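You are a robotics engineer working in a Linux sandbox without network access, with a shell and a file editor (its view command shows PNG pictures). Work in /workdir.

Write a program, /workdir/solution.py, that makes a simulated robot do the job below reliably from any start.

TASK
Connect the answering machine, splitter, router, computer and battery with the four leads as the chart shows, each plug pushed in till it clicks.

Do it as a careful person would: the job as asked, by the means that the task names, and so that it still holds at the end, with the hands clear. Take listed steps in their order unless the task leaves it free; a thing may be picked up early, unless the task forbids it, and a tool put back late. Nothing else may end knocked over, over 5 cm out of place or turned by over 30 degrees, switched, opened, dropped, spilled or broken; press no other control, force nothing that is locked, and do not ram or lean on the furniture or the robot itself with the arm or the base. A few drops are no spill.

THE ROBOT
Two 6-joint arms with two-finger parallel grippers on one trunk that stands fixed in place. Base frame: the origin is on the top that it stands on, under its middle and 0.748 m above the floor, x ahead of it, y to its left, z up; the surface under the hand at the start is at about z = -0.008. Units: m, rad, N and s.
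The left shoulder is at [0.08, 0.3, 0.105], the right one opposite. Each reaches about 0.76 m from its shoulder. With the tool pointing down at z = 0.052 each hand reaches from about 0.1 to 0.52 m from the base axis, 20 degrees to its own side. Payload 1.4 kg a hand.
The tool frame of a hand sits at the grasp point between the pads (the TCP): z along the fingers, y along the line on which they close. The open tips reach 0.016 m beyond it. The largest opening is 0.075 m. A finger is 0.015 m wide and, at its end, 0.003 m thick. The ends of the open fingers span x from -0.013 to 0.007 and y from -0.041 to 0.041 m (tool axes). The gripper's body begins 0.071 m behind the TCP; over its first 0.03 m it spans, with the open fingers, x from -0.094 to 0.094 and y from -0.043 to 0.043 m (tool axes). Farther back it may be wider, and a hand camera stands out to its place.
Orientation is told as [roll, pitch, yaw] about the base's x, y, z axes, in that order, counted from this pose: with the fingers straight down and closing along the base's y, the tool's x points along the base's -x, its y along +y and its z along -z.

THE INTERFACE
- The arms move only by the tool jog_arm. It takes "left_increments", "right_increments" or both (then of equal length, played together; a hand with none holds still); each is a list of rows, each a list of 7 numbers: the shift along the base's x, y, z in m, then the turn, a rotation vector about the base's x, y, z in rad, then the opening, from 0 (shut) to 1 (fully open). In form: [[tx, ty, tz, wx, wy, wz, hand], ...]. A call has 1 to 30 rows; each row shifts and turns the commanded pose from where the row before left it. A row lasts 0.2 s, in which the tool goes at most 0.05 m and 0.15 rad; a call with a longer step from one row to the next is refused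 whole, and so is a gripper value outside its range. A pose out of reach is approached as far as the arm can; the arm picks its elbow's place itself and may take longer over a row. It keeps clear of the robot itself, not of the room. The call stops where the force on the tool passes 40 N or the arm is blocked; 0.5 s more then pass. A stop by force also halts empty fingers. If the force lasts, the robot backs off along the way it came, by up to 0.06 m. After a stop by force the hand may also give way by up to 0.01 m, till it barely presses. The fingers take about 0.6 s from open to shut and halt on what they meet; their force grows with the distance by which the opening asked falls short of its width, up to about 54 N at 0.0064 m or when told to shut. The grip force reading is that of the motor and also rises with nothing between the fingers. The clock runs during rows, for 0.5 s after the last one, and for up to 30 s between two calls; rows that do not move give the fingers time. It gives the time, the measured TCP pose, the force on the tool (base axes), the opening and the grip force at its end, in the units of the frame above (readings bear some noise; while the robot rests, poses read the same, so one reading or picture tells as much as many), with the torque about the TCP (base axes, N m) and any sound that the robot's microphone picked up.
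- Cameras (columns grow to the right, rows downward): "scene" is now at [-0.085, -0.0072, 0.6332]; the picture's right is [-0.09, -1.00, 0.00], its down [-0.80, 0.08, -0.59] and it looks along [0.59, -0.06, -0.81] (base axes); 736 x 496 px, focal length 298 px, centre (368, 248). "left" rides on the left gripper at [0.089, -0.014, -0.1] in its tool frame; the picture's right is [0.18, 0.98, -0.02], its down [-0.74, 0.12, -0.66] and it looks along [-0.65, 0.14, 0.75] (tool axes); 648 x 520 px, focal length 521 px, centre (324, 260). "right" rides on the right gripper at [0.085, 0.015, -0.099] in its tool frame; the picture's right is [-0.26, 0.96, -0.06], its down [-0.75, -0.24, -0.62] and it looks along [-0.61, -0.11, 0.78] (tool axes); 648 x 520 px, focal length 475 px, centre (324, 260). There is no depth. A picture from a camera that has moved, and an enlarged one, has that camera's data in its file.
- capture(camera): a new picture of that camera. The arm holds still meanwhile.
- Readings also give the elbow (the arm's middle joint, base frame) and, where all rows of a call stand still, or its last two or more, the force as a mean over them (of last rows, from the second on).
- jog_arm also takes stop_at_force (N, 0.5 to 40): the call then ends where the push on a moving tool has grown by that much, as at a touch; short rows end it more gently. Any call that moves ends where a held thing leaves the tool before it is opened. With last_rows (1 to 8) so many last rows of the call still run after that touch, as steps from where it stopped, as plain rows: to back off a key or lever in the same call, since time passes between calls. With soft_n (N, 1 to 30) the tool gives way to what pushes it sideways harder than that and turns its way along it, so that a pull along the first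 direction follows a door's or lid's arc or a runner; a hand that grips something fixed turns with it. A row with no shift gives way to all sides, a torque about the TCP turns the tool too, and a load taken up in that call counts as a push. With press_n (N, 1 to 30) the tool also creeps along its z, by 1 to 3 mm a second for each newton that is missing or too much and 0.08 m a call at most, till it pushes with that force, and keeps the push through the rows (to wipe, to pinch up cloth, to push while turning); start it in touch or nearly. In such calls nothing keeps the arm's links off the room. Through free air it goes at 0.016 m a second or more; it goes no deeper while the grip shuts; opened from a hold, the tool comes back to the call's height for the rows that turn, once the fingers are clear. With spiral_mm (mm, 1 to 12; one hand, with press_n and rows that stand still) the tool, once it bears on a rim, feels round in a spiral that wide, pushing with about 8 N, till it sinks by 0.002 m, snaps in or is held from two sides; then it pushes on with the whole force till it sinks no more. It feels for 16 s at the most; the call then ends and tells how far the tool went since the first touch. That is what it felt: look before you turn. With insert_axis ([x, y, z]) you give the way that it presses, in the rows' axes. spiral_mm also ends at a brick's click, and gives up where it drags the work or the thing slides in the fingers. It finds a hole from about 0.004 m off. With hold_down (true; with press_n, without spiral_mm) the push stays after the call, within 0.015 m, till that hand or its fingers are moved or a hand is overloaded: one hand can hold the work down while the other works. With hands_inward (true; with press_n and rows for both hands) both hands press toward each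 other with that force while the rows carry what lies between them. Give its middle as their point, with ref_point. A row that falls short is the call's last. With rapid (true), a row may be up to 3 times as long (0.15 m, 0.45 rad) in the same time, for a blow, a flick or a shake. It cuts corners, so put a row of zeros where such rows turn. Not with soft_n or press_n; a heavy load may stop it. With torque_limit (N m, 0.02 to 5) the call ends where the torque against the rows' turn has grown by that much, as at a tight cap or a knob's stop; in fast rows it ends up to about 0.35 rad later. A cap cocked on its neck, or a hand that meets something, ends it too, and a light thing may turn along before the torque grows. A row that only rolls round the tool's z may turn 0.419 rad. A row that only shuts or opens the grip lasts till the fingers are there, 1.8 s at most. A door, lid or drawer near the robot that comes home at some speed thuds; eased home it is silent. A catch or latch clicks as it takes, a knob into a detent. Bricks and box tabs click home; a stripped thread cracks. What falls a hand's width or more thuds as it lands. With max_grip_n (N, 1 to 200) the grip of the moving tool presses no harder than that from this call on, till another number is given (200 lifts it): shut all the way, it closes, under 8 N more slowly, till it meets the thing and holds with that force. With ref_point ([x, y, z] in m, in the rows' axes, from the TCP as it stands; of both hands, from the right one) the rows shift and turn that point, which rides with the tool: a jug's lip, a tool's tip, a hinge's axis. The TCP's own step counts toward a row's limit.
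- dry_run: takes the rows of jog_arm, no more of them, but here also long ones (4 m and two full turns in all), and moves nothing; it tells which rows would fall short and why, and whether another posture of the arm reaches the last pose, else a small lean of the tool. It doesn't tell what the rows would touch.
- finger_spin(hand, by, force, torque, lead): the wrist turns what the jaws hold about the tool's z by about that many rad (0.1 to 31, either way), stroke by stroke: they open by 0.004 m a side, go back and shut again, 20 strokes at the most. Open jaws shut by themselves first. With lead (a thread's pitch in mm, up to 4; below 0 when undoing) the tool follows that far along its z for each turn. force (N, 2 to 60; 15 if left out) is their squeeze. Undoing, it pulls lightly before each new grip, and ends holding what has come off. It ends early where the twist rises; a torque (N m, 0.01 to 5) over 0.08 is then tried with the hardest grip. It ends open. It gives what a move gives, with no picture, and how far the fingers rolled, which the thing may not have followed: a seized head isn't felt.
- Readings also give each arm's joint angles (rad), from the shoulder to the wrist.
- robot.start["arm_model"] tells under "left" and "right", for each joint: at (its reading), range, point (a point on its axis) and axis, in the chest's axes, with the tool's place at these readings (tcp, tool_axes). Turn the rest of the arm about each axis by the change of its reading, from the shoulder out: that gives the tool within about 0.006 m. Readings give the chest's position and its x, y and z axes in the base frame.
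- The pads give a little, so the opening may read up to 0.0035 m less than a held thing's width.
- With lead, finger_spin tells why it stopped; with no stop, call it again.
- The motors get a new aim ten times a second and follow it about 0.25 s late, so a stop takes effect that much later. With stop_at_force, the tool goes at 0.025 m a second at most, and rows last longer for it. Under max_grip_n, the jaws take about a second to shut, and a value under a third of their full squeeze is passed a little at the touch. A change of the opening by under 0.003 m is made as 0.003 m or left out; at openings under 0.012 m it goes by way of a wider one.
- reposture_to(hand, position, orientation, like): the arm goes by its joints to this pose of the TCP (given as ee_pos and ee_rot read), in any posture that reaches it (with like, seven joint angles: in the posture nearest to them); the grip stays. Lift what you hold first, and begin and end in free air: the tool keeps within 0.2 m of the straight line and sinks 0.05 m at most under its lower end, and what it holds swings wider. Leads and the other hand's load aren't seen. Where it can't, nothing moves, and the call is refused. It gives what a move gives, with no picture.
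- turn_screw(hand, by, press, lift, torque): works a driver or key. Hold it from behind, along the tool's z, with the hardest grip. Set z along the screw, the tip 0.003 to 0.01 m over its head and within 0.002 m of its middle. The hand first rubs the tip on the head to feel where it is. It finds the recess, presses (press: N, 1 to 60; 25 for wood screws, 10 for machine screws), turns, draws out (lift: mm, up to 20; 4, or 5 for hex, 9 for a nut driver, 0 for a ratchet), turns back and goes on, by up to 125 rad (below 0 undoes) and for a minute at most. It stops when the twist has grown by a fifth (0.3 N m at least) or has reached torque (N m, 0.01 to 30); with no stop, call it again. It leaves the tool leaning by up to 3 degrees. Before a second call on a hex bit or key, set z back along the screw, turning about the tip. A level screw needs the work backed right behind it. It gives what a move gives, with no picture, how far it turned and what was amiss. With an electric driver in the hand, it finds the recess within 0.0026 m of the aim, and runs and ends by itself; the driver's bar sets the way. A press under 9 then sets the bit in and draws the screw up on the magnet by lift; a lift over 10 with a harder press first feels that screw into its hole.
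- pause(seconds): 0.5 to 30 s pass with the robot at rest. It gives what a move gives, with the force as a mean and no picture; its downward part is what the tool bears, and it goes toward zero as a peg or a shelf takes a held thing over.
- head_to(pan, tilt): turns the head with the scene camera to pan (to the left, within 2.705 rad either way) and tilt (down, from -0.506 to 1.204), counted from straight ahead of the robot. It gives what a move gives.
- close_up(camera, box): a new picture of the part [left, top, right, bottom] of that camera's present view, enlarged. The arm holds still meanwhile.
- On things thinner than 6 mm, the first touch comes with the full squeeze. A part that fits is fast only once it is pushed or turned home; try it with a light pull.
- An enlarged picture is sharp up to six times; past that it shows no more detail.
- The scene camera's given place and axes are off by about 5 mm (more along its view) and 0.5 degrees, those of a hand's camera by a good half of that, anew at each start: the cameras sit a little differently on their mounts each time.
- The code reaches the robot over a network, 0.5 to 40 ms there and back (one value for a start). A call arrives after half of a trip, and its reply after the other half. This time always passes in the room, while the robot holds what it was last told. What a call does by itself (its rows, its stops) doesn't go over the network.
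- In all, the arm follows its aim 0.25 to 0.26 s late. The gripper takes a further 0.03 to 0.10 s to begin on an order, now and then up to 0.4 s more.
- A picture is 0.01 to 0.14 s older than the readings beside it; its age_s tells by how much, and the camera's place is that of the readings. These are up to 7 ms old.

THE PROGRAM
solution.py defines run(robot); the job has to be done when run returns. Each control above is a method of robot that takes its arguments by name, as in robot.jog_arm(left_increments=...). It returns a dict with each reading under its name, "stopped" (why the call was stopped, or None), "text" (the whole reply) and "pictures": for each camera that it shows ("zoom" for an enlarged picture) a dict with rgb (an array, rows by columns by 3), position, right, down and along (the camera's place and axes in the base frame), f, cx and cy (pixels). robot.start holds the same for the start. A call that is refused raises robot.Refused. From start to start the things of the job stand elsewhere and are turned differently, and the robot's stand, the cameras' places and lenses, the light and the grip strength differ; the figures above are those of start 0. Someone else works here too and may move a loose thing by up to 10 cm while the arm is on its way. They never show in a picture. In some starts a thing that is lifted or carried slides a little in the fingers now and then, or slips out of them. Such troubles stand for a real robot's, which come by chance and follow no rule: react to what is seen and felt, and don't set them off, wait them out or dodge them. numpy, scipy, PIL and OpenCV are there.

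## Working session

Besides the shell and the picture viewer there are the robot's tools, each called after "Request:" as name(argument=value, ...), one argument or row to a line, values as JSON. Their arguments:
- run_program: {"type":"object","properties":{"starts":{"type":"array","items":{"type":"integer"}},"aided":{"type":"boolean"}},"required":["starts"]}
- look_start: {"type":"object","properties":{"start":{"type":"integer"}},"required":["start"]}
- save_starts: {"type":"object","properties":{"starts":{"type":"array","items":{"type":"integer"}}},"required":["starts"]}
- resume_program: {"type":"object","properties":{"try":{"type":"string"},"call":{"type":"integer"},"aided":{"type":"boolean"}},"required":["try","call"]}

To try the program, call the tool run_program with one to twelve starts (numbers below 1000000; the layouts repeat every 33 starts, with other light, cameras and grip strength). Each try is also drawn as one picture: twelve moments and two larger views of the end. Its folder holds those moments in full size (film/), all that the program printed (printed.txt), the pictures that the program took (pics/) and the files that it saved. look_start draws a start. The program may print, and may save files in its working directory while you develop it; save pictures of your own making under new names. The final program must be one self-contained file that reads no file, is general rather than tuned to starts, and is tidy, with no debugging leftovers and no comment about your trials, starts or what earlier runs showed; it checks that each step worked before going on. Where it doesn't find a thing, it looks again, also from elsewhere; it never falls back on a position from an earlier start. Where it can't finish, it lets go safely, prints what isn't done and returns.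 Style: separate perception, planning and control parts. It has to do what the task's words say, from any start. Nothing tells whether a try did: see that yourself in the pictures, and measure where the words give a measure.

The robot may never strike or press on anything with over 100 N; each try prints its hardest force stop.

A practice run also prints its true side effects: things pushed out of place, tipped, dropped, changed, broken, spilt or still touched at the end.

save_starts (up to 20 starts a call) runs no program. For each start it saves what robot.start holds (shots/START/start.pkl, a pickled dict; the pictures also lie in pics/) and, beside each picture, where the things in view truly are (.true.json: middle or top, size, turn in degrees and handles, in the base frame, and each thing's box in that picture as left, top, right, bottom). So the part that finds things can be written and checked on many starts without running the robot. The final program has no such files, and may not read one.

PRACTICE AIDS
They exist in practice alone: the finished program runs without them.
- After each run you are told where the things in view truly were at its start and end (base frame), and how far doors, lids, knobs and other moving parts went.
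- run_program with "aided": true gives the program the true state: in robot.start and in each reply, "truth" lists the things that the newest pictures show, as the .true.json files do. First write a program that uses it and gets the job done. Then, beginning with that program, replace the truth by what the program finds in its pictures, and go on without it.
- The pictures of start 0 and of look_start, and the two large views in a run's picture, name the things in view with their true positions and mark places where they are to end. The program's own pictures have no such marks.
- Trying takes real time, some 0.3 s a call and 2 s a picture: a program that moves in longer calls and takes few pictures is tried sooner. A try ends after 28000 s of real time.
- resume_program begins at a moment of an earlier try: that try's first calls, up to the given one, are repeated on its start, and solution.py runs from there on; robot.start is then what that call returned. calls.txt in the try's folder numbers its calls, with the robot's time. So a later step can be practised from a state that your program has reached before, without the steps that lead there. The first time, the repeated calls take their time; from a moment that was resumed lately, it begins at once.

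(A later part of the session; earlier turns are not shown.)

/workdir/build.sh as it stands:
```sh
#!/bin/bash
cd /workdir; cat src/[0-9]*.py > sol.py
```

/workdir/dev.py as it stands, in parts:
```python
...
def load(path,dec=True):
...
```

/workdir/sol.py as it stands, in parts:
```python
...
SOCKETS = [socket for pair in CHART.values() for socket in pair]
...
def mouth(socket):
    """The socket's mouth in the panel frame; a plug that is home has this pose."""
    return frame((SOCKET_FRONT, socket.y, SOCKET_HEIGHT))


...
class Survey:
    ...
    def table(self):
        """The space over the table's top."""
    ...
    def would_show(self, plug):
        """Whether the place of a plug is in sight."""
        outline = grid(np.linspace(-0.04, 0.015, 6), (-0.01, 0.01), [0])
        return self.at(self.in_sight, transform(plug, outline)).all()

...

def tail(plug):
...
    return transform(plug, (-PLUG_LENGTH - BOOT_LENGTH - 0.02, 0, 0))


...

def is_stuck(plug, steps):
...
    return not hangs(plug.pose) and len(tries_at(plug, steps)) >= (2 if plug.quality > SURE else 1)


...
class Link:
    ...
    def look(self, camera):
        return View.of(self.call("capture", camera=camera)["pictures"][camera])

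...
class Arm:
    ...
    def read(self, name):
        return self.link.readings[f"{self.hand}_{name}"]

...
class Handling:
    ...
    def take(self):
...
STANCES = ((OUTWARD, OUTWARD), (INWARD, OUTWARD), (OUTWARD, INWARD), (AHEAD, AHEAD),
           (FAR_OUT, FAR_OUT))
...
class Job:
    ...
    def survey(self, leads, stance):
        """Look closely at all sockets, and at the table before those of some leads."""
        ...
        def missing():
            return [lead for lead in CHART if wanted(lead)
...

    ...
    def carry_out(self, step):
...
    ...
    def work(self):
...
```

```bash
cd /workdir && sed -n 1560,2041p solution.py
```

```text
HOVER = 0.016


class Thrust:
    """Presses with a held plug's tip, by aiming the springy arm beyond it.

    A stage is the tip's place from the socket's mouth, followed by the force, in the panel's axes.
    """

    ROW = np.array([1.5 * MM, 1.5 * MM, 1.5 * MM, 2.0, 1.8, 1.8])

    def __init__(self, arm, hold, socket):
        self.arm, self.tip = arm, transform(hold, (socket.kind.length, 0, 0))
        self.at_mouth = arm.reading_for(facing(socket, 0) @ inverse(hold))
        self.slacken()

    def slacken(self):
        self.aimed = self.arm.pose_read
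        place = transform(self.aimed, self.tip) - transform(self.at_mouth, self.tip)
        self.stage = np.r_[self.arm.base[:3, :3] @ place, 0, 0, 0]

    def aim(self, stage):
        arm = self.arm
        place, force = stage.reshape(2, 3) @ arm.base[:3, :3]
        angles = arm.chain.solve(frame(place) @ self.at_mouth, arm.angles)
        return self.aimed if angles is None else arm.chain.straining(angles, self.tip, force)

    def press(self, *stages):
        """Go through some stages; tells whether the arm kept up the push."""
        steps = []
        for stage in stages:
            count = 1 + int(np.abs((stage - self.stage) / self.ROW).max())
            for aim in map(self.aim, np.linspace(self.stage, stage, count + 1)[1:]):
                steps.append(difference(aim, self.aimed))
                self.aimed = aim
            self.stage = stage
        kept_up = self.arm.follow(steps + [np.zeros(6)])
        if not kept_up:
            self.slacken()
        return kept_up

    def release(self):
        self.press(self.stage * (1, 1, 1, 0, 0, 0))
        self.arm.follow([difference(self.arm.pose_read, self.aimed) / 3] * 3)


def rubbing(place, vigour):
    """Stages that stroke a tip up and down over the rim while it wanders to both sides."""
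    sideways = (0.0, 0.3, 0.6, 0.3, -0.1, -0.4, -0.7, -0.3)
    strokes = [np.r_[place, 2.5, vigour * y, vigour * 2.3 * (-1) ** k]
               for k, y in enumerate(sideways)]
    return [np.r_[place, 2.5, 0, 0], *strokes, np.r_[place, 2.5, 0, 0]]


def rocking(place, force):
    """Stages that rock a tight plug a little while it is pushed."""
    return [np.r_[place, force, 3 * y, 3 * z] for y, z in [*SQUARE, (0, 0)]]


# Where a hand looks at the panel from: x, how far inward of its own side, lean and inward yaw.
VIEWPOINTS = ((-0.12, 0.15, 0.1, 0.0), (-0.07, 0.25, 0.45, 0.4), (-0.06, 0.05, 0.35, -0.2),
              (-0.07, 0.35, 0.4, 0.2), (-0.06, 0.15, 0.4, 0.5), (-0.06, -0.05, 0.4, 0.5),
              (-0.11, -0.03, 0.25, 0.15), (-0.08, 0.03, 0.5, 0.8), (-0.08, -0.12, 0.4, 0.8))


def calibrate(arm):
    """Let a hand find its own fingers, and then the panel from several sides."""
    arm.calibration = Calibration(arm.chain)
    arm.asked_opening = 0.045
    near = np.clip(arm.foot[1], -0.25, 0.25)
    sights, fingers_found = 0, False
    for x, inward, lean, yaw in VIEWPOINTS:
        pose = tool_pose((x, near - arm.side * inward, 0.105), lean, -arm.side * yaw)
        if arm.reaches(pose) and arm.can_visit(pose):
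            arm.travel(pose)
            arm.jog([np.zeros(6)])
            fingers_found = fingers_found or arm.find_fingers()
            sights += fingers_found and arm.find_panel()
            if sights == 3:
                break
    arm.calibrated = sights >= 2
    if not arm.calibrated:
        raise Setback(f"the {arm.hand} camera does not find the devices")


def open_over(arm, grasp):
    """Bring the open hand over a grasp, and take its bearings there."""
    if not arm.calibrated:
        calibrate(arm)
    arm.asked_opening = JAW_GAP
    arm.travel(lookout(grasp))
    arm.jog([np.zeros(6)])
    arm.find_panel()


def release(arm):
    if arm.asked_opening == 0:
        arm.grip(max(JAW_GAP, arm.read("opening") + 0.006))
        arm.move(arm.pose @ frame((0, 0, -0.025)))


def drag_cord(arm, start, end):
    open_over(arm, start)
    arm.settle(raised(start, HOVER), MM)
    arm.settle(raised(start, -2 * MM), MM)
    try:
        arm.grip(0.0)
        arm.move(raised(start, 0.005), raised(end, 0.005), speed=0.04)
    finally:
        release(arm)


class Handling:
    """One plug's way from the table into its socket."""

    def __init__(self, step):
        self.step, self.arm, self.lead, self.socket = step, step.arm, step.plug.lead, step.socket
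        self.hold, self.support = None, 1.0

    @property
    def holding(self):
        return self.arm.read("opening") > 0.008

    def spot(self):
        """Find the plug in the hand's picture, however it lies; gives its pose."""
        arm, wanted, to_tool = self.arm, self.step.plug, inverse(self.arm.pose)
        flat = level(wanted.pose)
        view = arm.look_at(to_tool @ flat, 2.0)

        def fit(guess, spread):
            return arm.fit_plug(view, self.lead, to_tool @ guess, twists(to_tool) @ spread)

        best = fit(flat, twists(flat @ PLUG_MIDDLE, (0.004, 0.003, 0.003), (0.15, 0.08, 0.05)))
        if best.support < 0.76:
            other = best_fit(itertools.starmap(fit, odd_poses(wanted)))
            best = other if other.score > max(best.score + 0.08, 0.55) else best
        plug = arm.pose @ best.pose
        if best.support < 0.45 or not (hangs(flat)
                                       or has_colour(wanted, view, arm.to_camera @ level(plug))):
            raise Setback(f"the {self.lead} plug is not where the head saw it")
        return plug

    def sink_to(self, plug, height, along=0.0):
        grasp = grasp_on(self.arm, self.lead, plug @ frame((along, 0, 0)), self.step.grip)
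        if grasp is None:
            raise Setback(f"there is no room for the hand at the {self.lead} plug")
        self.arm.settle(raised(grasp, height), MM)

    def home_in(self):
        """Bring the open fingers right over the plug; gives its pose."""
        open_over(self.arm, level(self.step.plug.pose) @ self.step.grip)
        plug = self.spot()
        self.sink_to(plug, HOVER)
        return self.spot_again(plug)

    def spot_again(self, plug):
        arm, guess = self.arm, inverse(self.arm.pose) @ plug
        fit = arm.fit_plug(arm.look_at(guess, 2.5), self.lead, guess,
                           twists(guess @ PLUG_MIDDLE, 1.5 * MM, (0.05, 0.03, 0.02)))
        if fit.support < 0.25:
            raise Setback(f"the {self.lead} plug has moved")
        return arm.pose @ fit.pose if fit.support > 0.42 else plug

    def straddle(self, plug):
        """Get the fingers down around the plug; gives its pose from where the grip wants it.

        Fingers that land on a lead come down behind or before it instead, and shove it aside.
        """
        for along in (0.0, -0.016, 0.013):
            if along:
                self.sink_to(plug, HOVER)
                plug = self.spot_again(plug)
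                self.sink_to(plug, HOVER, along)
                self.sink_to(plug, 0.0, along)
            self.sink_to(plug, 0.0)
            between = self.step.grip @ inverse(self.arm.pose) @ plug
            if apart(between, np.eye(4)) < (0.007 if along > 0 else 0.005):
                return between
        raise Setback(f"the fingers did not get down around the {self.lead} plug")

    def take(self):
        arm, between = self.arm, self.straddle(self.home_in())
        arm.grip(0.0)
        if not self.holding:
            raise Setback(f"the fingers missed the {self.lead} plug")
        (x, _, z), (roll, pitch) = (between @ PLUG_MIDDLE)[:3, 3], tilt(between)
        on_side = (abs(roll) > 25 * DEG and arm.read("opening") < PLUG_HEIGHT - 0.45 * MM
                   and not self.socket.kind.round)
        squared = tilted(frame((x, 0, z)) @ inverse(PLUG_MIDDLE), on_side * np.pi / 2, pitch)
        self.hold = inverse(self.step.grip) @ squared
        if not hangs(self.step.plug.pose):
            self.lift()
        self.check_hold()

    def lift(self):
        """Lift the plug, once it is out from under whatever lies across it."""
        arm, plug = self.arm, self.step.plug
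        drawn_back = raised(frame(-0.035 * level(plug.pose)[:3, 0]) @ arm.pose, 0.004)
        if is_covered(plug) and hand_fits(drawn_back) and arm.can_visit(drawn_back):
            arm.move(drawn_back)
        arm.move(raised(arm.pose, 0.025))

    def check_hold(self):
        """See how the plug sits in the fingers now."""
        arm = self.arm
        if not self.holding:
            raise Setback(f"the {self.lead} plug slipped out of the fingers")
        view = arm.look_at(self.hold, 3.0)
        spread = twists(self.hold @ PLUG_MIDDLE, (1.5 * MM, 0.5 * MM, MM), (0.02, 0.05, 0.015))
        fit = arm.fit_plug(view, self.lead, self.hold, spread)
        if fit.support < min(self.support - 0.06, 0.75):
            wider = [arm.fit_plug(view, self.lead, self.hold, spread * (k, 1, k, 1, 1.4 * k, 1))
                     for k in (2, 4)]
            fit = best_fit([fit._replace(score=fit.score + 0.03), *wider])
        if fit.support < 0.45:
            raise Setback(f"the {self.lead} plug does not show between the fingers")
        self.hold, self.support = fit.pose, fit.support

    def check_grip(self):
        """See that the plug still sits so that it can be pushed home."""
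        self.check_hold()
        if not suits(self.hold, self.socket, -0.004):
            raise Setback(f"the {self.lead} plug has shifted in the fingers")

    def cover(self):
        return PLUGS[self.lead], self.arm.tool_in_camera @ self.hold, MM

    def tip(self, tool):
        """The held plug's tip, from the socket's mouth."""
        return transform(inverse(mouth(self.socket)) @ tool @ self.hold,
                         (self.socket.kind.length, 0, 0))

    def tip_seen(self):
        arm = self.arm
        fit = arm.fit_panel(twists(arm.tool_in_camera, 2 * MM, DEG), [self.cover()])
        return self.tip(inverse(fit.pose) @ arm.tool_in_camera)

    def in_socket(self):
        tip = self.tip(self.arm.pose)
        return tip[0] > MM and np.linalg.norm(tip[1:]) < 0.005

    def line_up(self):
        """Set the plug's tip right before the socket."""
        arm, goal = self.arm, frame(AIM) @ facing(self.socket, 0.003)
        before = facing(self.socket, SOCKET_APPROACH) @ inverse(self.hold)
        if np.linalg.norm(self.tip(arm.pose)) < 0.025:
            arm.move(before, speed=0.03)
        else:
            arm.travel(before, speed=0.08)
        arm.jog([np.zeros(6)])
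        for _ in range(4):
            if not arm.find_panel([self.cover()]):
                arm.calibrated = False
                raise Setback(f"the {arm.hand} camera does not find the socket")
            self.check_grip()
            miss = self.tip(arm.pose) - self.tip(goal @ inverse(self.hold))
            if np.all(np.abs(miss) < (0.002, 6e-4, 7e-4)):
                return
            arm.settle(goal @ inverse(self.hold), (0.0015, 4e-4, 5e-4))
        if np.linalg.norm(miss) > 0.005:
            raise Setback(f"the {self.lead} plug is held back before {self.socket.label}")

    def feel_in(self, thrust):
        """Set the tip on the socket and rub it over the rim till it sinks; tells whether it did."""
        place = AIM + (1.5 * MM, 0, 0)
        touching = [np.r_[place, force, 0, 0] for force in (0, 0, 0, 1, 2)]
        for vigour in (0.0, 1.0, 1.3, 1.6):
            thrust.press(*(rubbing(place, vigour) if vigour else touching),
                         np.r_[place, FIRST_PUSH, 0, 0])
            tip = self.tip_seen()
            caught = vigour and tip[0] > -0.5 * MM and np.linalg.norm((tip - AIM)[1:]) < MM
            if tip[0] > ENTERED or caught:
                return True
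            place = place + np.clip(AIM - tip, -MM, MM) * (0, 1, 1)
        return False

    def push_home(self, thrust, clicks):
        """Push harder step by step till a new click is heard, and one step more to seat it."""
        place = (self.socket.kind.length - 0.004, 0, 0)
        for force in PUSHES:
            clicked = self.arm.link.clicks > clicks
            tight = force > 22 and not clicked
            stages = rocking(place, force) if tight else [np.r_[place, force, 0, 0]]
            if not self.holding or not thrust.press(*stages) or clicked:
                break

    def plug_in(self):
        link, clicks = self.arm.link, self.arm.link.clicks
        for _ in range(4):
            if not self.in_socket():
                self.line_up()
            thrust = Thrust(self.arm, self.hold, self.socket)
            try:
                if self.feel_in(thrust):
                    self.push_home(thrust, clicks)
            finally:
                thrust.release()
            if link.clicks > clicks and self.socket.kind.length - self.tip_seen()[0] < SEATED:
                return
            self.check_grip()
        raise Setback(f"the {self.lead} plug does not go home in {self.socket.label}")

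    def lay_down(self, way):
        place = resting_place(self.step, self.hold, way)
        if place is None:
            place = level(self.step.plug.pose) @ self.step.grip
        self.arm.travel(raised(place, 0.008), speed=0.08)
        self.arm.settle(place, 1.5 * MM, tries=3)

    def let_go(self, way):
        """Empty the hand; what is not in its socket is laid on the table first."""
        try:
            if self.hold is not None and self.arm.read("opening") > 0.002 and not self.in_socket():
                self.lay_down(way)
        finally:
            release(self.arm)


# ======================================================================================
# The job
# ======================================================================================

WORK_AREA = ((-0.42, 0.07), (-0.6, 0.6))
# Where a hand waits while the head looks: its swing outward and its distance from its foot.
OUTWARD, INWARD, AHEAD, FAR_OUT = (1.6, 0.26), (-0.75, 0.40), (0.0, 0.26), (1.9, 0.34)
STANCES = ((OUTWARD, OUTWARD), (INWARD, OUTWARD), (OUTWARD, INWARD), (AHEAD, AHEAD),
           (FAR_OUT, FAR_OUT))
MOST_ROUNDS, MOST_TUGS = 40, 4


class Job:
    def __init__(self, robot):
        self.link = Link(robot)
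        self.plugged, self.loose, self.steps = set(), [], []
        self.arms, self.head, self.base, self.table = [], None, None, None

    @property
    def free(self):
        return set(SOCKETS) - self.plugged

    def find_panel(self):
        """Turn the head to the devices, and find where the robot stands before them."""
        pan = self.link.readings["head pan, tilt"][0] / 2
        for turn in (0.0, 0.3, -0.3, 0.7, -0.7):
            self.link.act("head_to", pan=pan + turn, tilt=1.0)
            self.link.act("pause", seconds=0.5)
            view = self.link.look("scene")
            self.head = find_head(view, inverse(guess_panel(view)) @ view.stated)
            if self.head is not None:
                panel = view.stated @ inverse(self.head)
                self.base = inverse(frame(panel[:3, 3], (0, 0, heading(panel))))
                self.table = Survey([view], self.head, ((-0.7, 0.4), (-1.1, 1.1)), 0.003).table()
                return
        raise Setback("the devices are not in sight")

    def clear_hands(self, stance=STANCES[0]):
        """Raise the hands and swing them aside, first the one that is most in the way."""
        for arm, spot in sorted(zip(self.arms, stance),
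                                key=lambda pair: pair[0].side * pair[0].pose_read[1, 3]):
            try:
                arm.travel(stand_by(arm, *spot, self.table), speed=0.2)
            except Setback as setback:
                print(f"The hand stays where it is, as {setback}.")

    def survey(self, leads, stance):
        """Look closely at all sockets, and at the table before those of some leads."""
        self.clear_hands(stance)
        whole = self.link.look("scene")
        head = find_head(whole, self.head) if stance is STANCES[0] else None
        self.head = self.head if head is None else head
        ys = [y for y in np.arange(-0.6, 0.6, 0.03)
              if any(abs(y - socket.y) < 0.3 for lead in leads for socket in CHART[lead])]
        area = list(grid(np.linspace(-0.36, 0.06, 15), ys, [0]))
        area += [transform(mouth(socket), (0.03 * x - 0.02, 0.02 * y, 0))
                 for socket in SOCKETS for x, y in SQUARE]
        unseen = whole.project(transform(inverse(self.head), area))
        unseen, views, zoom = unseen[whole.shows(unseen)], [whole], 1000 / whole.focal
        while len(unseen):
            covered = np.all(np.abs(unseen[:, None] - unseen) < whole.size / zoom / 2, axis=2)
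            best = (covered @ (1 / covered.sum(axis=0) ** 2)).argmax()
            views.append(self.link.look_closely("scene", whole, unseen[best], zoom))
            unseen = unseen[~covered[best]]
        post = self.base[:3, 3] * (1, 1, 0) + np.c_[0.068 * circle(), [0.01] * 16]
        return Survey(views, self.head, WORK_AREA, 0.7 * MM,
                      [post] + [body for arm in self.arms for body in arm.bodies()])

    def check_sockets(self, survey):
        """Strike off plugs that have come loose; give those that stick in without being home."""
        for lead, socket in {(step.plug.lead, step.socket) for step in self.steps}:
            if survey.would_show(mouth(socket)):
                plug = survey.plug_in(lead, socket)
                if plug is None or apart(plug.pose, mouth(socket)) > 3.5 * MM:
                    self.plugged.discard(socket)
                if plug is not None and socket in self.free:
                    yield plug

    def take_stock(self):
        """Find the loose plugs; while some are missing, the arms make way for another look."""
        def wanted(lead):
            return len(self.free & set(CHART[lead]))

        def missing():
            return [lead for lead in CHART if wanted(lead)
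                    > sum(plug.lead == lead and plug.quality > SURE for plug in seen)]

        seen = []
        for stance in STANCES:
            leads = missing()
            survey = self.survey(leads, stance)
            if stance is STANCES[0]:
                seen += [plug for plug in self.loose if not survey.would_show(plug.pose)]
            seen += self.check_sockets(survey)
            seen = distinct(seen + [plug for lead in leads for plug in survey.loose_plugs(lead)])
            if not missing():
                break
        self.clear_hands()
        self.loose = [plug for lead in CHART
                      for plug in [plug for plug in seen if plug.lead == lead][:wanted(lead)]]

    def forget(self, lead):
        self.loose = [plug for plug in self.loose if plug.lead != lead]

    def carry_out(self, step):
        self.steps.append(step._replace(plug=step.plug._replace(survey=None)))
        self.forget(step.plug.lead)
        handling = Handling(step)
        try:
            handling.take()
            if handling.in_socket() or can_plug(step.arm, handling.hold, step.socket):
                handling.plug_in()
                self.plugged.add(step.socket)
        finally:
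            handling.let_go((-1) ** sum(done.socket == step.socket for done in self.steps))

    def draw_out(self, stuck):
        """Drag one of some plugs, or else one that does not show, into the open by its cord."""
        leads = [lead for lead in CHART if self.free & set(CHART[lead])]
        survey = self.survey(leads, STANCES[0])
        plugs = [plug._replace(survey=survey) for plug in stuck if plug.quality > SURE]
        plugs += [survey.hidden_plug(lead, max(CHART[lead], key=lambda end: end in self.plugged))
                  for lead in leads]
        plugs += [Plug(lead, lying(-0.01, socket.y, 0.0), 0.0, survey)
                  for lead in leads for socket in CHART[lead] if socket in self.free]
        for plug in plugs:
            if tug := next_tug(self.arms, plug, self.plugged):
                self.forget(plug.lead)
                drag_cord(*tug)
                return

    def work(self):
        self.find_panel()
        self.arms = [Arm(self.link, hand, self.base, self.plugged) for hand in HANDS]
        tugs = 0
        for _ in range(MOST_ROUNDS):
            try:
                self.take_stock()
                step = next_step(self.arms, self.loose, self.free, self.steps)
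                if step and (tugs or not is_stuck(step.plug, self.steps)):
                    tugs = 0
                    self.carry_out(step)
                elif self.free and tugs < MOST_TUGS:
                    tugs += 1
                    self.draw_out([step.plug] if step else self.loose)
                else:
                    break
            except Setback as setback:
                print(f"Trying again, as {setback}.")
        self.clear_hands()


def run(robot):
    job = Job(robot)
    try:
        job.work()
    except Setback as setback:
        print(f"Giving up, as {setback}.")
    for lead, pair in CHART.items():
        for socket in pair:
            if socket in job.free:
                print(f"Not done: the {lead} lead is not in {socket.label} of the {socket.device}.")
    if not job.free:
        print("All four leads are plugged in.")
```

View /workdir/start0/pics/000_scene.png

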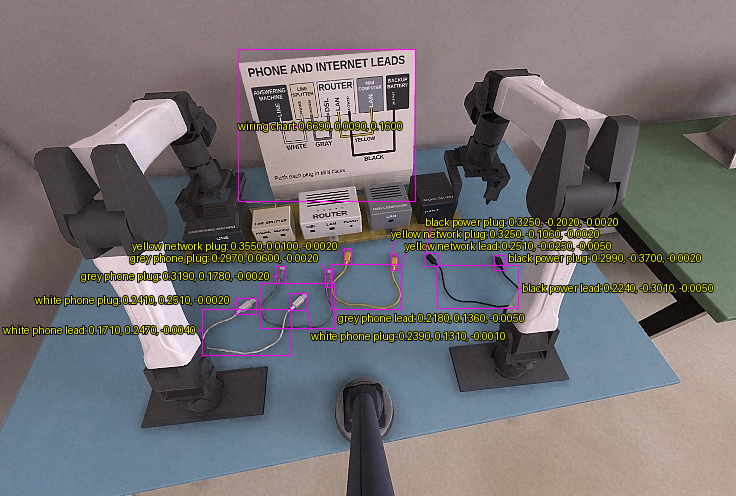

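```bash
cd /workdir && cp sol.py tmp/sol_031.py && python3 - <<'EOF'
import glob
edits = [
 ("def tail(plug):\n", 'def tail(plug):\n    """A point on the cord just behind a plug."""\n'),
 ("def is_stuck(plug, steps):\n", 'def is_stuck(plug, steps):\n    """Whether a plug on the table has stayed where it is through too many steps."""\n'),
 ("    def release(self):\n", '    def release(self):\n        """Take the push off, and aim the arm where it is."""\n'),
 ("def release(arm):\n", 'def release(arm):\n    """Open shut fingers and draw them back."""\n'),
 ("def drag_cord(arm, start, end):\n", 'def drag_cord(arm, start, end):\n    """Pinch a cord and draw it over the table."""\n'),
 ("    def carry_out(self, step):\n", '    def carry_out(self, step):\n        """Take a plug and push it home, or else lay it where it is easier to take."""\n'),
 ("    def work(self):\n", '    def work(self):\n        """Take stock and go on with one plug, till a last look finds all of them home."""\n'),
]
for old, new in edits:
    hits = [f for f in sorted(glob.glob('src/*.py')) if old in open(f).read()]
    assert len(hits) == 1, (old, hits)
    t = open(hits[0]).read()
    assert t.count(old) == 1
    if new not in t:
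        open(hits[0], 'w').write(t.replace(old, new))
EOF
./build.sh; diff tmp/sol_031.py sol.py; cp sol.py solution.py; python3 -c "import solution; print('ok')"; awk 'length>100' solution.py | wc -l; grep -n "open(\|truth\|np.load\|pickle\|imwrite\|\.save" solution.py
```

```text
1144a1145
>     """A point on the cord just behind a plug."""
1236a1238
>     """Whether a plug on the table has stayed where it is through too many steps."""
1601a1604
>         """Take the push off, and aim the arm where it is."""
1655a1659
>     """Open shut fingers and draw them back."""
1661a1666
>     """Pinch a cord and draw it over the table."""
1982a1988
>         """Take a plug and push it home, or else lay it where it is easier to take."""
2009a2016
>         """Take stock and go on with one plug, till a last look finds all of them home."""
ok
0
```

Request:
run_program(
  starts=[3004,3011,3018,3025,3032],
)

```text
start 3004: the program ran to its end; ended at 472 s after 472 calls; force stops 0; side effects: none; picture: runs/032_start3004/film.png
truly, at the start (base frame, m): white phone lead middle [0.246, 0.409, 0.002]; white phone plug middle [0.335, 0.426, 0.006], turned -109.0 degrees; white phone plug middle [0.33, 0.366, 0.006], turned -87.0 degrees; grey phone lead middle [0.252, 0.247, 0.002]; grey phone plug middle [0.338, 0.289, 0.006], turned -108.0 degrees; grey phone plug middle [0.341, 0.169, 0.006], turned -100.0 degrees; yellow network lead middle [0.217, 0.02, 0.002]; yellow network plug middle [0.313, 0.073, 0.006], turned -95.0 degrees; yellow network plug middle [0.303, -0.047, 0.006], turned -95.0 degrees; black power lead middle [0.13, 0.009, 0.003]; black power plug middle [0.249, -0.003, 0.006], turned -148.0 degrees; black power plug middle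 [0.124, -0.118, 0.006], turned -151.0 degrees; wiring chart middle [0.665, 0.143, 0.159], turned -101.0 degrees
truly, at the end (base frame, m): white phone lead middle [0.336, 0.319, 0.026]; white phone plug middle [0.429, 0.357, 0.045], turned -97.0 degrees; white phone plug middle [0.418, 0.259, 0.045], turned -97.0 degrees; grey phone lead middle [0.32, 0.189, 0.025]; grey phone plug middle [0.412, 0.216, 0.045], turned -97.0 degrees; grey phone plug middle [0.403, 0.141, 0.045], turned -97.0 degrees; yellow network lead middle [0.302, 0.025, 0.024]; yellow network plug middle [0.398, 0.091, 0.045], turned -97.0 degrees; yellow network plug middle [0.379, -0.062, 0.045], turned -97.0 degrees; black power lead middle [0.295, -0.061, 0.029]; black power plug middle [0.39, 0.042, 0.045], turned -97.0 degrees; black power plug middle [0.364, -0.169, 0.045], turned -97.0 degrees
All four leads are plugged in.

start 3011: the program ran to its end; ended at 442 s after 443 calls; force stops 0; side effects: none; picture: runs/032_start3011/film.png
truly, at the start (base frame, m): white phone lead middle [0.187, 0.262, -0.002]; white phone plug middle [0.278, 0.368, 0.001], turned -65.0 degrees; white phone plug middle [0.271, 0.171, 0.001], turned -102.0 degrees; grey phone lead middle [0.226, 0.05, -0.002]; grey phone plug middle [0.329, 0.052, 0.001], turned -125.0 degrees; grey phone plug middle [0.285, -0.005, 0.001], turned -82.0 degrees; yellow network lead middle [0.235, -0.094, -0.002]; yellow network plug middle [0.342, -0.115, 0.001], turned -129.0 degrees; yellow network plug middle [0.289, -0.17, 0.001], turned -131.0 degrees; black power lead middle [0.215, -0.349, -0.002]; black power plug middle [0.26, -0.301, 0.001], turned -106.0 degrees; black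 power plug middle [0.333, -0.389, 0.001], turned -77.0 degrees; wiring chart middle [0.651, -0.084, 0.155], turned -90.0 degrees
truly, at the end (base frame, m): white phone lead middle [0.317, 0.169, 0.019]; white phone plug middle [0.408, 0.213, 0.041], turned -93.0 degrees; white phone plug middle [0.403, 0.115, 0.041], turned -93.0 degrees; grey phone lead middle [0.31, 0.039, 0.022]; grey phone plug middle [0.401, 0.071, 0.041], turned -93.0 degrees; grey phone plug middle [0.398, -0.004, 0.041], turned -93.0 degrees; yellow network lead middle [0.303, -0.139, 0.02]; yellow network plug middle [0.396, -0.054, 0.042], turned -92.0 degrees; yellow network plug middle [0.389, -0.208, 0.041], turned -93.0 degrees; black power lead middle [0.309, -0.205, 0.025]; black power plug middle [0.392, -0.104, 0.041], turned -93.0 degrees; black power plug middle [0.382, -0.316, 0.041], turned -93.0 degrees
All four leads are plugged in.

start 3018: the program ran to its end; ended at 476 s after 454 calls; force stops 0; side effects: none; picture: runs/032_start3018/film.png
truly, at the start (base frame, m): white phone lead middle [0.105, 0.069, -0.004]; white phone plug middle [0.186, 0.149, 0.0], turned -76.0 degrees; white phone plug middle [0.201, 0.01, 0.0], turned -115.0 degrees; grey phone lead middle [0.171, -0.165, -0.004]; grey phone plug middle [0.25, -0.119, 0.0], turned -130.0 degrees; grey phone plug middle [0.259, -0.258, 0.0], turned -99.0 degrees; yellow network lead middle [0.205, -0.351, -0.004]; yellow network plug middle [0.305, -0.3, 0.0], turned -91.0 degrees; black power lead middle [0.232, -0.547, -0.004]; black power plug middle [0.33, -0.438, 0.0], turned -56.0 degrees; black power plug middle [0.306, -0.626, 0.0], turned -99.0 degrees; wiring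 chart middle [0.631, -0.215, 0.159], turned -83.0 degrees
truly, at the end (base frame, m): white phone lead middle [0.264, -0.072, 0.022]; white phone plug middle [0.344, -0.004, 0.04], turned -84.0 degrees; white phone plug middle [0.354, -0.101, 0.04], turned -84.0 degrees; grey phone lead middle [0.275, -0.195, 0.016]; grey phone plug middle [0.359, -0.145, 0.04], turned -84.0 degrees; grey phone plug middle [0.367, -0.219, 0.04], turned -84.0 degrees; yellow network lead middle [0.296, -0.361, 0.019]; yellow network plug middle [0.373, -0.269, 0.04], turned -84.0 degrees; yellow network plug middle [0.389, -0.423, 0.04], turned -84.0 degrees; black power lead middle [0.308, -0.436, 0.022]; black power plug middle [0.377, -0.319, 0.04], turned -84.0 degrees; black power plug middle [0.399, -0.531, 0.04], turned -84.0 degrees
All four leads are plugged in.

start 3025: the program ran to its end; ended at 476 s after 464 calls; force stops 0; side effects: none; picture: runs/032_start3025/film.png
truly, at the start (base frame, m): white phone lead middle [0.014, 0.565, -0.003]; white phone plug middle [0.107, 0.62, 0.0], turned -113.0 degrees; white phone plug middle [0.098, 0.494, 0.0], turned -102.0 degrees; grey phone lead middle [0.221, 0.495, -0.003]; yellow network lead middle [0.225, 0.161, -0.003]; yellow network plug middle [0.234, 0.27, 0.0], turned -43.0 degrees; yellow network plug middle [0.344, 0.19, 0.0], turned -36.0 degrees; black power lead middle [0.216, 0.033, -0.003]; black power plug middle [0.322, 0.023, 0.0], turned -113.0 degrees; black power plug middle [0.266, -0.041, 0.0], turned -114.0 degrees; wiring chart middle [0.618, 0.353, 0.161], turned -81.0 degrees
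truly, at the end (base frame, m): white phone lead middle [0.26, 0.48, 0.02]; white phone plug middle [0.349, 0.455, 0.04], turned -84.0 degrees; grey phone lead middle [0.27, 0.358, 0.016]; grey phone plug middle [0.354, 0.412, 0.04], turned -84.0 degrees; grey phone plug middle [0.361, 0.337, 0.04], turned -84.0 degrees; yellow network lead middle [0.284, 0.207, 0.018]; yellow network plug middle [0.367, 0.287, 0.04], turned -84.0 degrees; yellow network plug middle [0.382, 0.133, 0.04], turned -84.0 degrees; black power lead middle [0.3, 0.123, 0.024]; black power plug middle [0.37, 0.237, 0.04], turned -84.0 degrees; black power plug middle [0.391, 0.025, 0.04], turned -84.0 degrees
All four leads are plugged in.

start 3032: the program ran to its end; ended at 530 s after 535 calls; force stops 0; side effects: none; picture: runs/032_start3032/film.png
truly, at the start (base frame, m): white phone lead middle [0.135, 0.101, -0.006]; white phone plug middle [0.196, 0.17, -0.003], turned -83.0 degrees; white phone plug middle [0.245, 0.085, -0.003], turned -66.0 degrees; grey phone lead middle [0.227, -0.187, -0.006]; grey phone plug middle [0.264, -0.093, -0.003], turned -60.0 degrees; grey phone plug middle [0.319, -0.163, -0.003], turned -35.0 degrees; yellow network lead middle [0.25, -0.332, -0.006]; yellow network plug middle [0.339, -0.25, -0.003], turned -64.0 degrees; yellow network plug middle [0.29, -0.311, -0.003], turned -20.0 degrees; black power lead middle [0.263, -0.531, -0.006]; black power plug middle [0.328, -0.411, -0.003], turned -43.0 degrees; wiring chart middle [0.643, -0.182, 0.158], turned -86.0 degrees
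truly, at the end (base frame, m): white phone lead middle [0.296, 0.007, 0.019]; white phone plug middle [0.382, 0.061, 0.037], turned -86.0 degrees; white phone plug middle [0.388, -0.036, 0.037], turned -86.0 degrees; grey phone lead middle [0.306, -0.123, 0.015]; grey phone plug middle [0.391, -0.08, 0.037], turned -87.0 degrees; grey phone plug middle [0.396, -0.155, 0.037], turned -86.0 degrees; yellow network lead middle [0.317, -0.288, 0.017]; yellow network plug middle [0.4, -0.205, 0.037], turned -86.0 degrees; yellow network plug middle [0.41, -0.36, 0.037], turned -86.0 degrees; black power lead middle [0.328, -0.367, 0.022]; black power plug middle [0.402, -0.255, 0.037], turned -86.0 degrees; black power plug middle [0.416, -0.468, 0.037], turned -86.0 degrees
All four leads are plugged in.
```

View /workdir/runs/032_start3025/film.png

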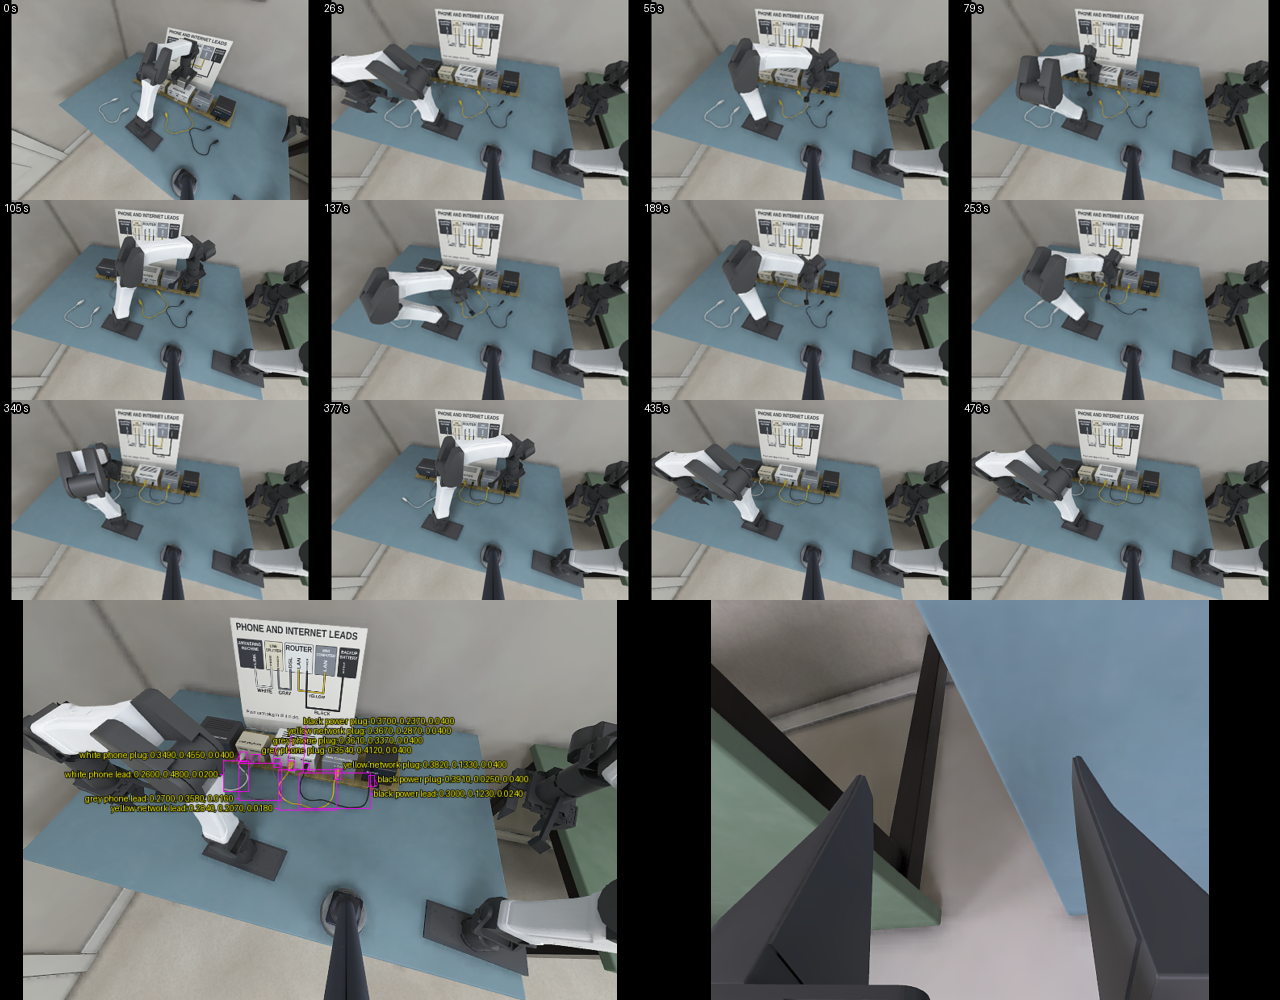

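```bash
cd /workdir && cat anom.sh; for d in runs/032_start*; do echo "== $d"; ls $d; cat $d/printed.txt | tail -5; echo "snap/click: $(grep -ci 'snap\|click' $d/calls.txt)  thud: $(grep -ci 'thud' $d/calls.txt) stopped: $(grep -ci 'stopp\|blocked' $d/calls.txt)"; done; tail -22 runs/032_start3025/calls.txt | cut -c1-220; ls runs/032_start3025/pics | tail -20
```

```text
#!/bin/bash
python3 /workdir/summ.py "$@" | grep -vE '^#[0-9]+ . . [A-Z]+ [-0-9,]+( g[-0-9.,]+)?: L [0-9] @(1?[0-9]) [0-9]+ OK( S)+d* *$|^( S)+d* *$'
== runs/032_start3004
calls.txt
film
film.png
pics
printed.txt
solution.py
All four leads are plugged in.
snap/click: 0  thud: 0 stopped: 0
== runs/032_start3011
calls.txt
film
film.png
pics
printed.txt
solution.py
All four leads are plugged in.
snap/click: 0  thud: 0 stopped: 0
== runs/032_start3018
calls.txt
film
film.png
pics
printed.txt
solution.py
All four leads are plugged in.
snap/click: 0  thud: 0 stopped: 0
== runs/032_start3025
calls.txt
film
film.png
pics
printed.txt
solution.py
All four leads are plugged in.
snap/click: 0  thud: 0 stopped: 0
== runs/032_start3032
calls.txt
film
film.png
pics
printed.txt
solution.py
All four leads are plugged in.
snap/click: 0  thud: 0 stopped: 0
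443 454.0 s jog_arm
444 454.8 s jog_arm
445 454.8 s capture
446 455.1 s close_up
447 456.4 s jog_arm
448 457.3 s jog_arm
449 457.3 s capture
450 457.6 s close_up
451 460.5 s jog_arm
452 460.5 s capture
453 462.4 s jog_arm
454 463.7 s jog_arm
455 465.0 s jog_arm
456 468.0 s jog_arm
457 469.1 s jog_arm
458 469.1 s capture
459 470.6 s jog_arm
460 471.7 s jog_arm
461 475.8 s jog_arm
462 475.9 s capture
463 476.1 s close_up
464 476.1 s close_up
477_zoom.json
477_zoom.png
481_left.json
481_left.png
482_zoom.json
482_zoom.png
485_left.json
485_left.png
486_zoom.json
486_zoom.png
489_left.json
489_left.png
495_left.json
495_left.png
499_scene.json
499_scene.png
500_zoom.json
500_zoom.png
501_zoom.json
501_zoom.png
```

View /workdir/runs/032_start3025/pics/495_left.png

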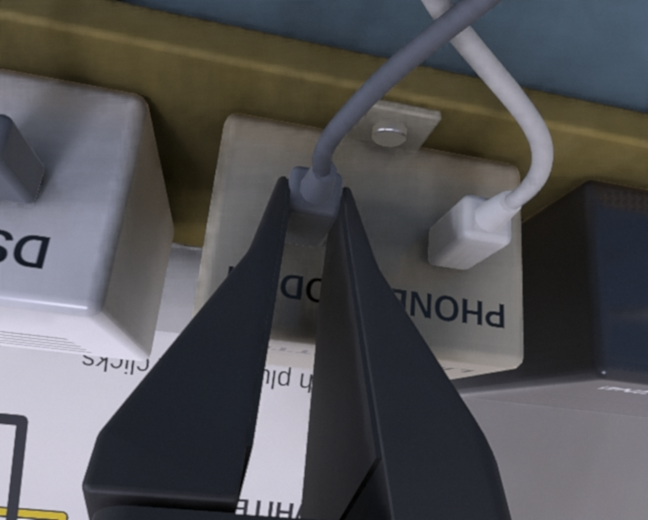

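View /workdir/runs/032_start3025/pics/500_zoom.png

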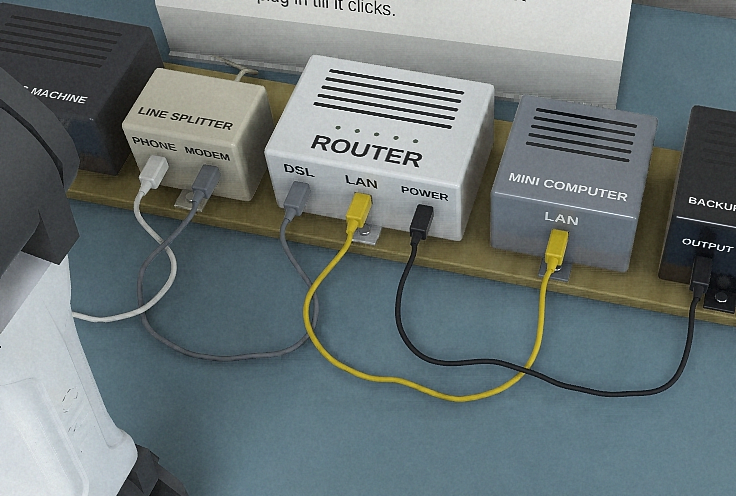

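```bash
cd /workdir && ls runs/032_start3025/pics/*scene.png | tr '\n' ' '; python3 - <<'EOF'
import json, glob, numpy as np
from PIL import Image
P = np.array([0.339+0.013, 0.5527, 0.04])
tiles=[]
for f in sorted(glob.glob('/workdir/runs/032_start3025/pics/*.json')):
    n=int(f.split('/')[-1][:3])
    if n<300: continue
    d=json.load(open(f))
    try:
        v=P-np.array(d['position']); z=v@d['along']
    except Exception as e:
        print(d.keys()); break
    if z<=0.03: continue
    u=d['cx']+d['f']*(v@d['right'])/z; w=d['cy']+d['f']*(v@d['down'])/z
    im=Image.open(f.replace('.json','.png'))
    if 20<u<im.width-20 and 20<w<im.height-20:
        print(f.split('/')[-1], round(u), round(w), round(z,2))
EOF
```

```text
runs/032_start3025/pics/000_scene.png runs/032_start3025/pics/003_scene.png runs/032_start3025/pics/009_scene.png runs/032_start3025/pics/018_scene.png runs/032_start3025/pics/027_scene.png runs/032_start3025/pics/036_scene.png runs/032_start3025/pics/103_scene.png runs/032_start3025/pics/112_scene.png runs/032_start3025/pics/121_scene.png runs/032_start3025/pics/130_scene.png runs/032_start3025/pics/176_scene.png runs/032_start3025/pics/228_scene.png runs/032_start3025/pics/289_scene.png runs/032_start3025/pics/335_scene.png runs/032_start3025/pics/389_scene.png runs/032_start3025/pics/397_scene.png runs/032_start3025/pics/457_scene.png runs/032_start3025/pics/499_scene.png 335_scene.json 243 183 0.82
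338_zoom.json 57 183 0.82
340_zoom.json 612 310 0.82
345_left.json 456 449 0.34
361_left.json 589 329 0.19
369_left.json 610 327 0.18
376_left.json 607 329 0.18
379_left.json 627 318 0.17
389_scene.json 243 183 0.82
392_zoom.json 57 183 0.82
394_zoom.json 609 310 0.82
397_scene.json 243 183 0.82
401_zoom.json 691 90 0.82
422_left.json 333 281 0.18
423_zoom.json 402 467 0.18
426_left.json 347 277 0.16
427_zoom.json 443 457 0.16
434_left.json 343 274 0.16
435_zoom.json 431 447 0.16
442_left.json 344 275 0.17
443_zoom.json 435 452 0.16
447_left.json 344 264 0.16
453_left.json 353 262 0.15
457_scene.json 243 183 0.82
460_zoom.json 57 183 0.82
461_zoom.json 647 42 0.82
466_left.json 431 328 0.2
499_scene.json 243 183 0.82
500_zoom.json 54 138 0.82
501_zoom.json 429 210 0.82
```

```bash
cd /workdir && cp sol.py tmp/sol_032.py && python3 - <<'EOF'
f='src/8_job.py'
t=open(f).read()
def sub(old,new):
    global t
    assert t.count(old)==1,(old,t.count(old))
    t=t.replace(old,new)
sub('''        """Find the loose plugs; while some are missing, the arms make way for another look."""
''','''        """Find the loose plugs, and check those that are home.

        The arms make way for another look while a plug is missing or, once all are home, while
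        a socket has not been in sight.
        """
''')
sub('''        seen = []
        for stance in STANCES:
''','''        seen, hidden = [], SOCKETS
        for stance in STANCES:
''')
sub('''            if not missing():
                break
''','''            hidden = [socket for socket in hidden if not survey.would_show(mouth(socket))]
            if not (missing() if self.free else hidden):
                break
''')
open(f,'w').write(t)
EOF
./build.sh; diff tmp/sol_032.py sol.py; cp sol.py solution.py; python3 -c "import solution; print('ok')"
```

```text
1962c1962,1966
<         """Find the loose plugs; while some are missing, the arms make way for another look."""
---
>         """Find the loose plugs, and check those that are home.
> 
>         The arms make way for another look while a plug is missing or, once all are home, while
>         a socket has not been in sight.
>         """
1970c1974
<         seen = []
---
>         seen, hidden = [], SOCKETS
1978c1982,1983
<             if not missing():
---
>             hidden = [socket for socket in hidden if not survey.would_show(mouth(socket))]
>             if not (missing() if self.free else hidden):
ok
```

View /workdir/runs/032_start3025/pics/466_left.png

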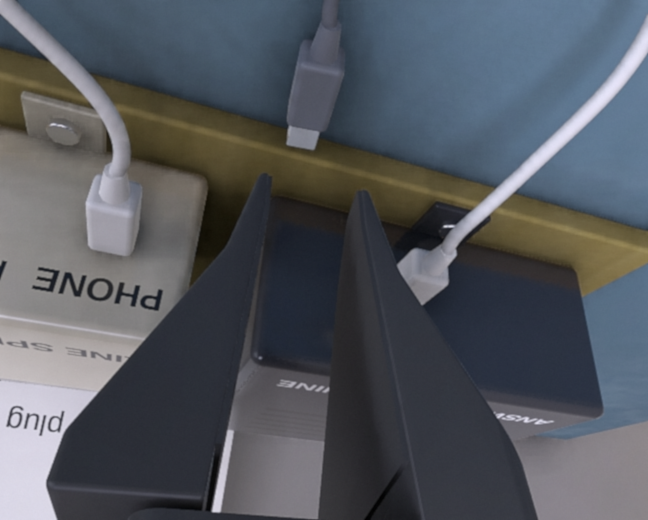

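```bash
cd /workdir && python3 -c "
for s in (3,2001,2008,2015,2022,2029,3004,3011,3018,3025,3032): print(s, s%33, end=' | ')
print()
for s in (4015,4002,4010,4018,4024,4030,4038,4045,4053,4059): print(s, s%33, end=' | ')
"
```

```text
3 3 | 2001 21 | 2008 28 | 2015 2 | 2022 9 | 2029 16 | 3004 1 | 3011 8 | 3018 15 | 3025 22 | 3032 29 | 
4015 22 | 4002 9 | 4010 17 | 4018 25 | 4024 31 | 4030 4 | 4038 12 | 4045 19 | 4053 27 | 4059 0 | 
```

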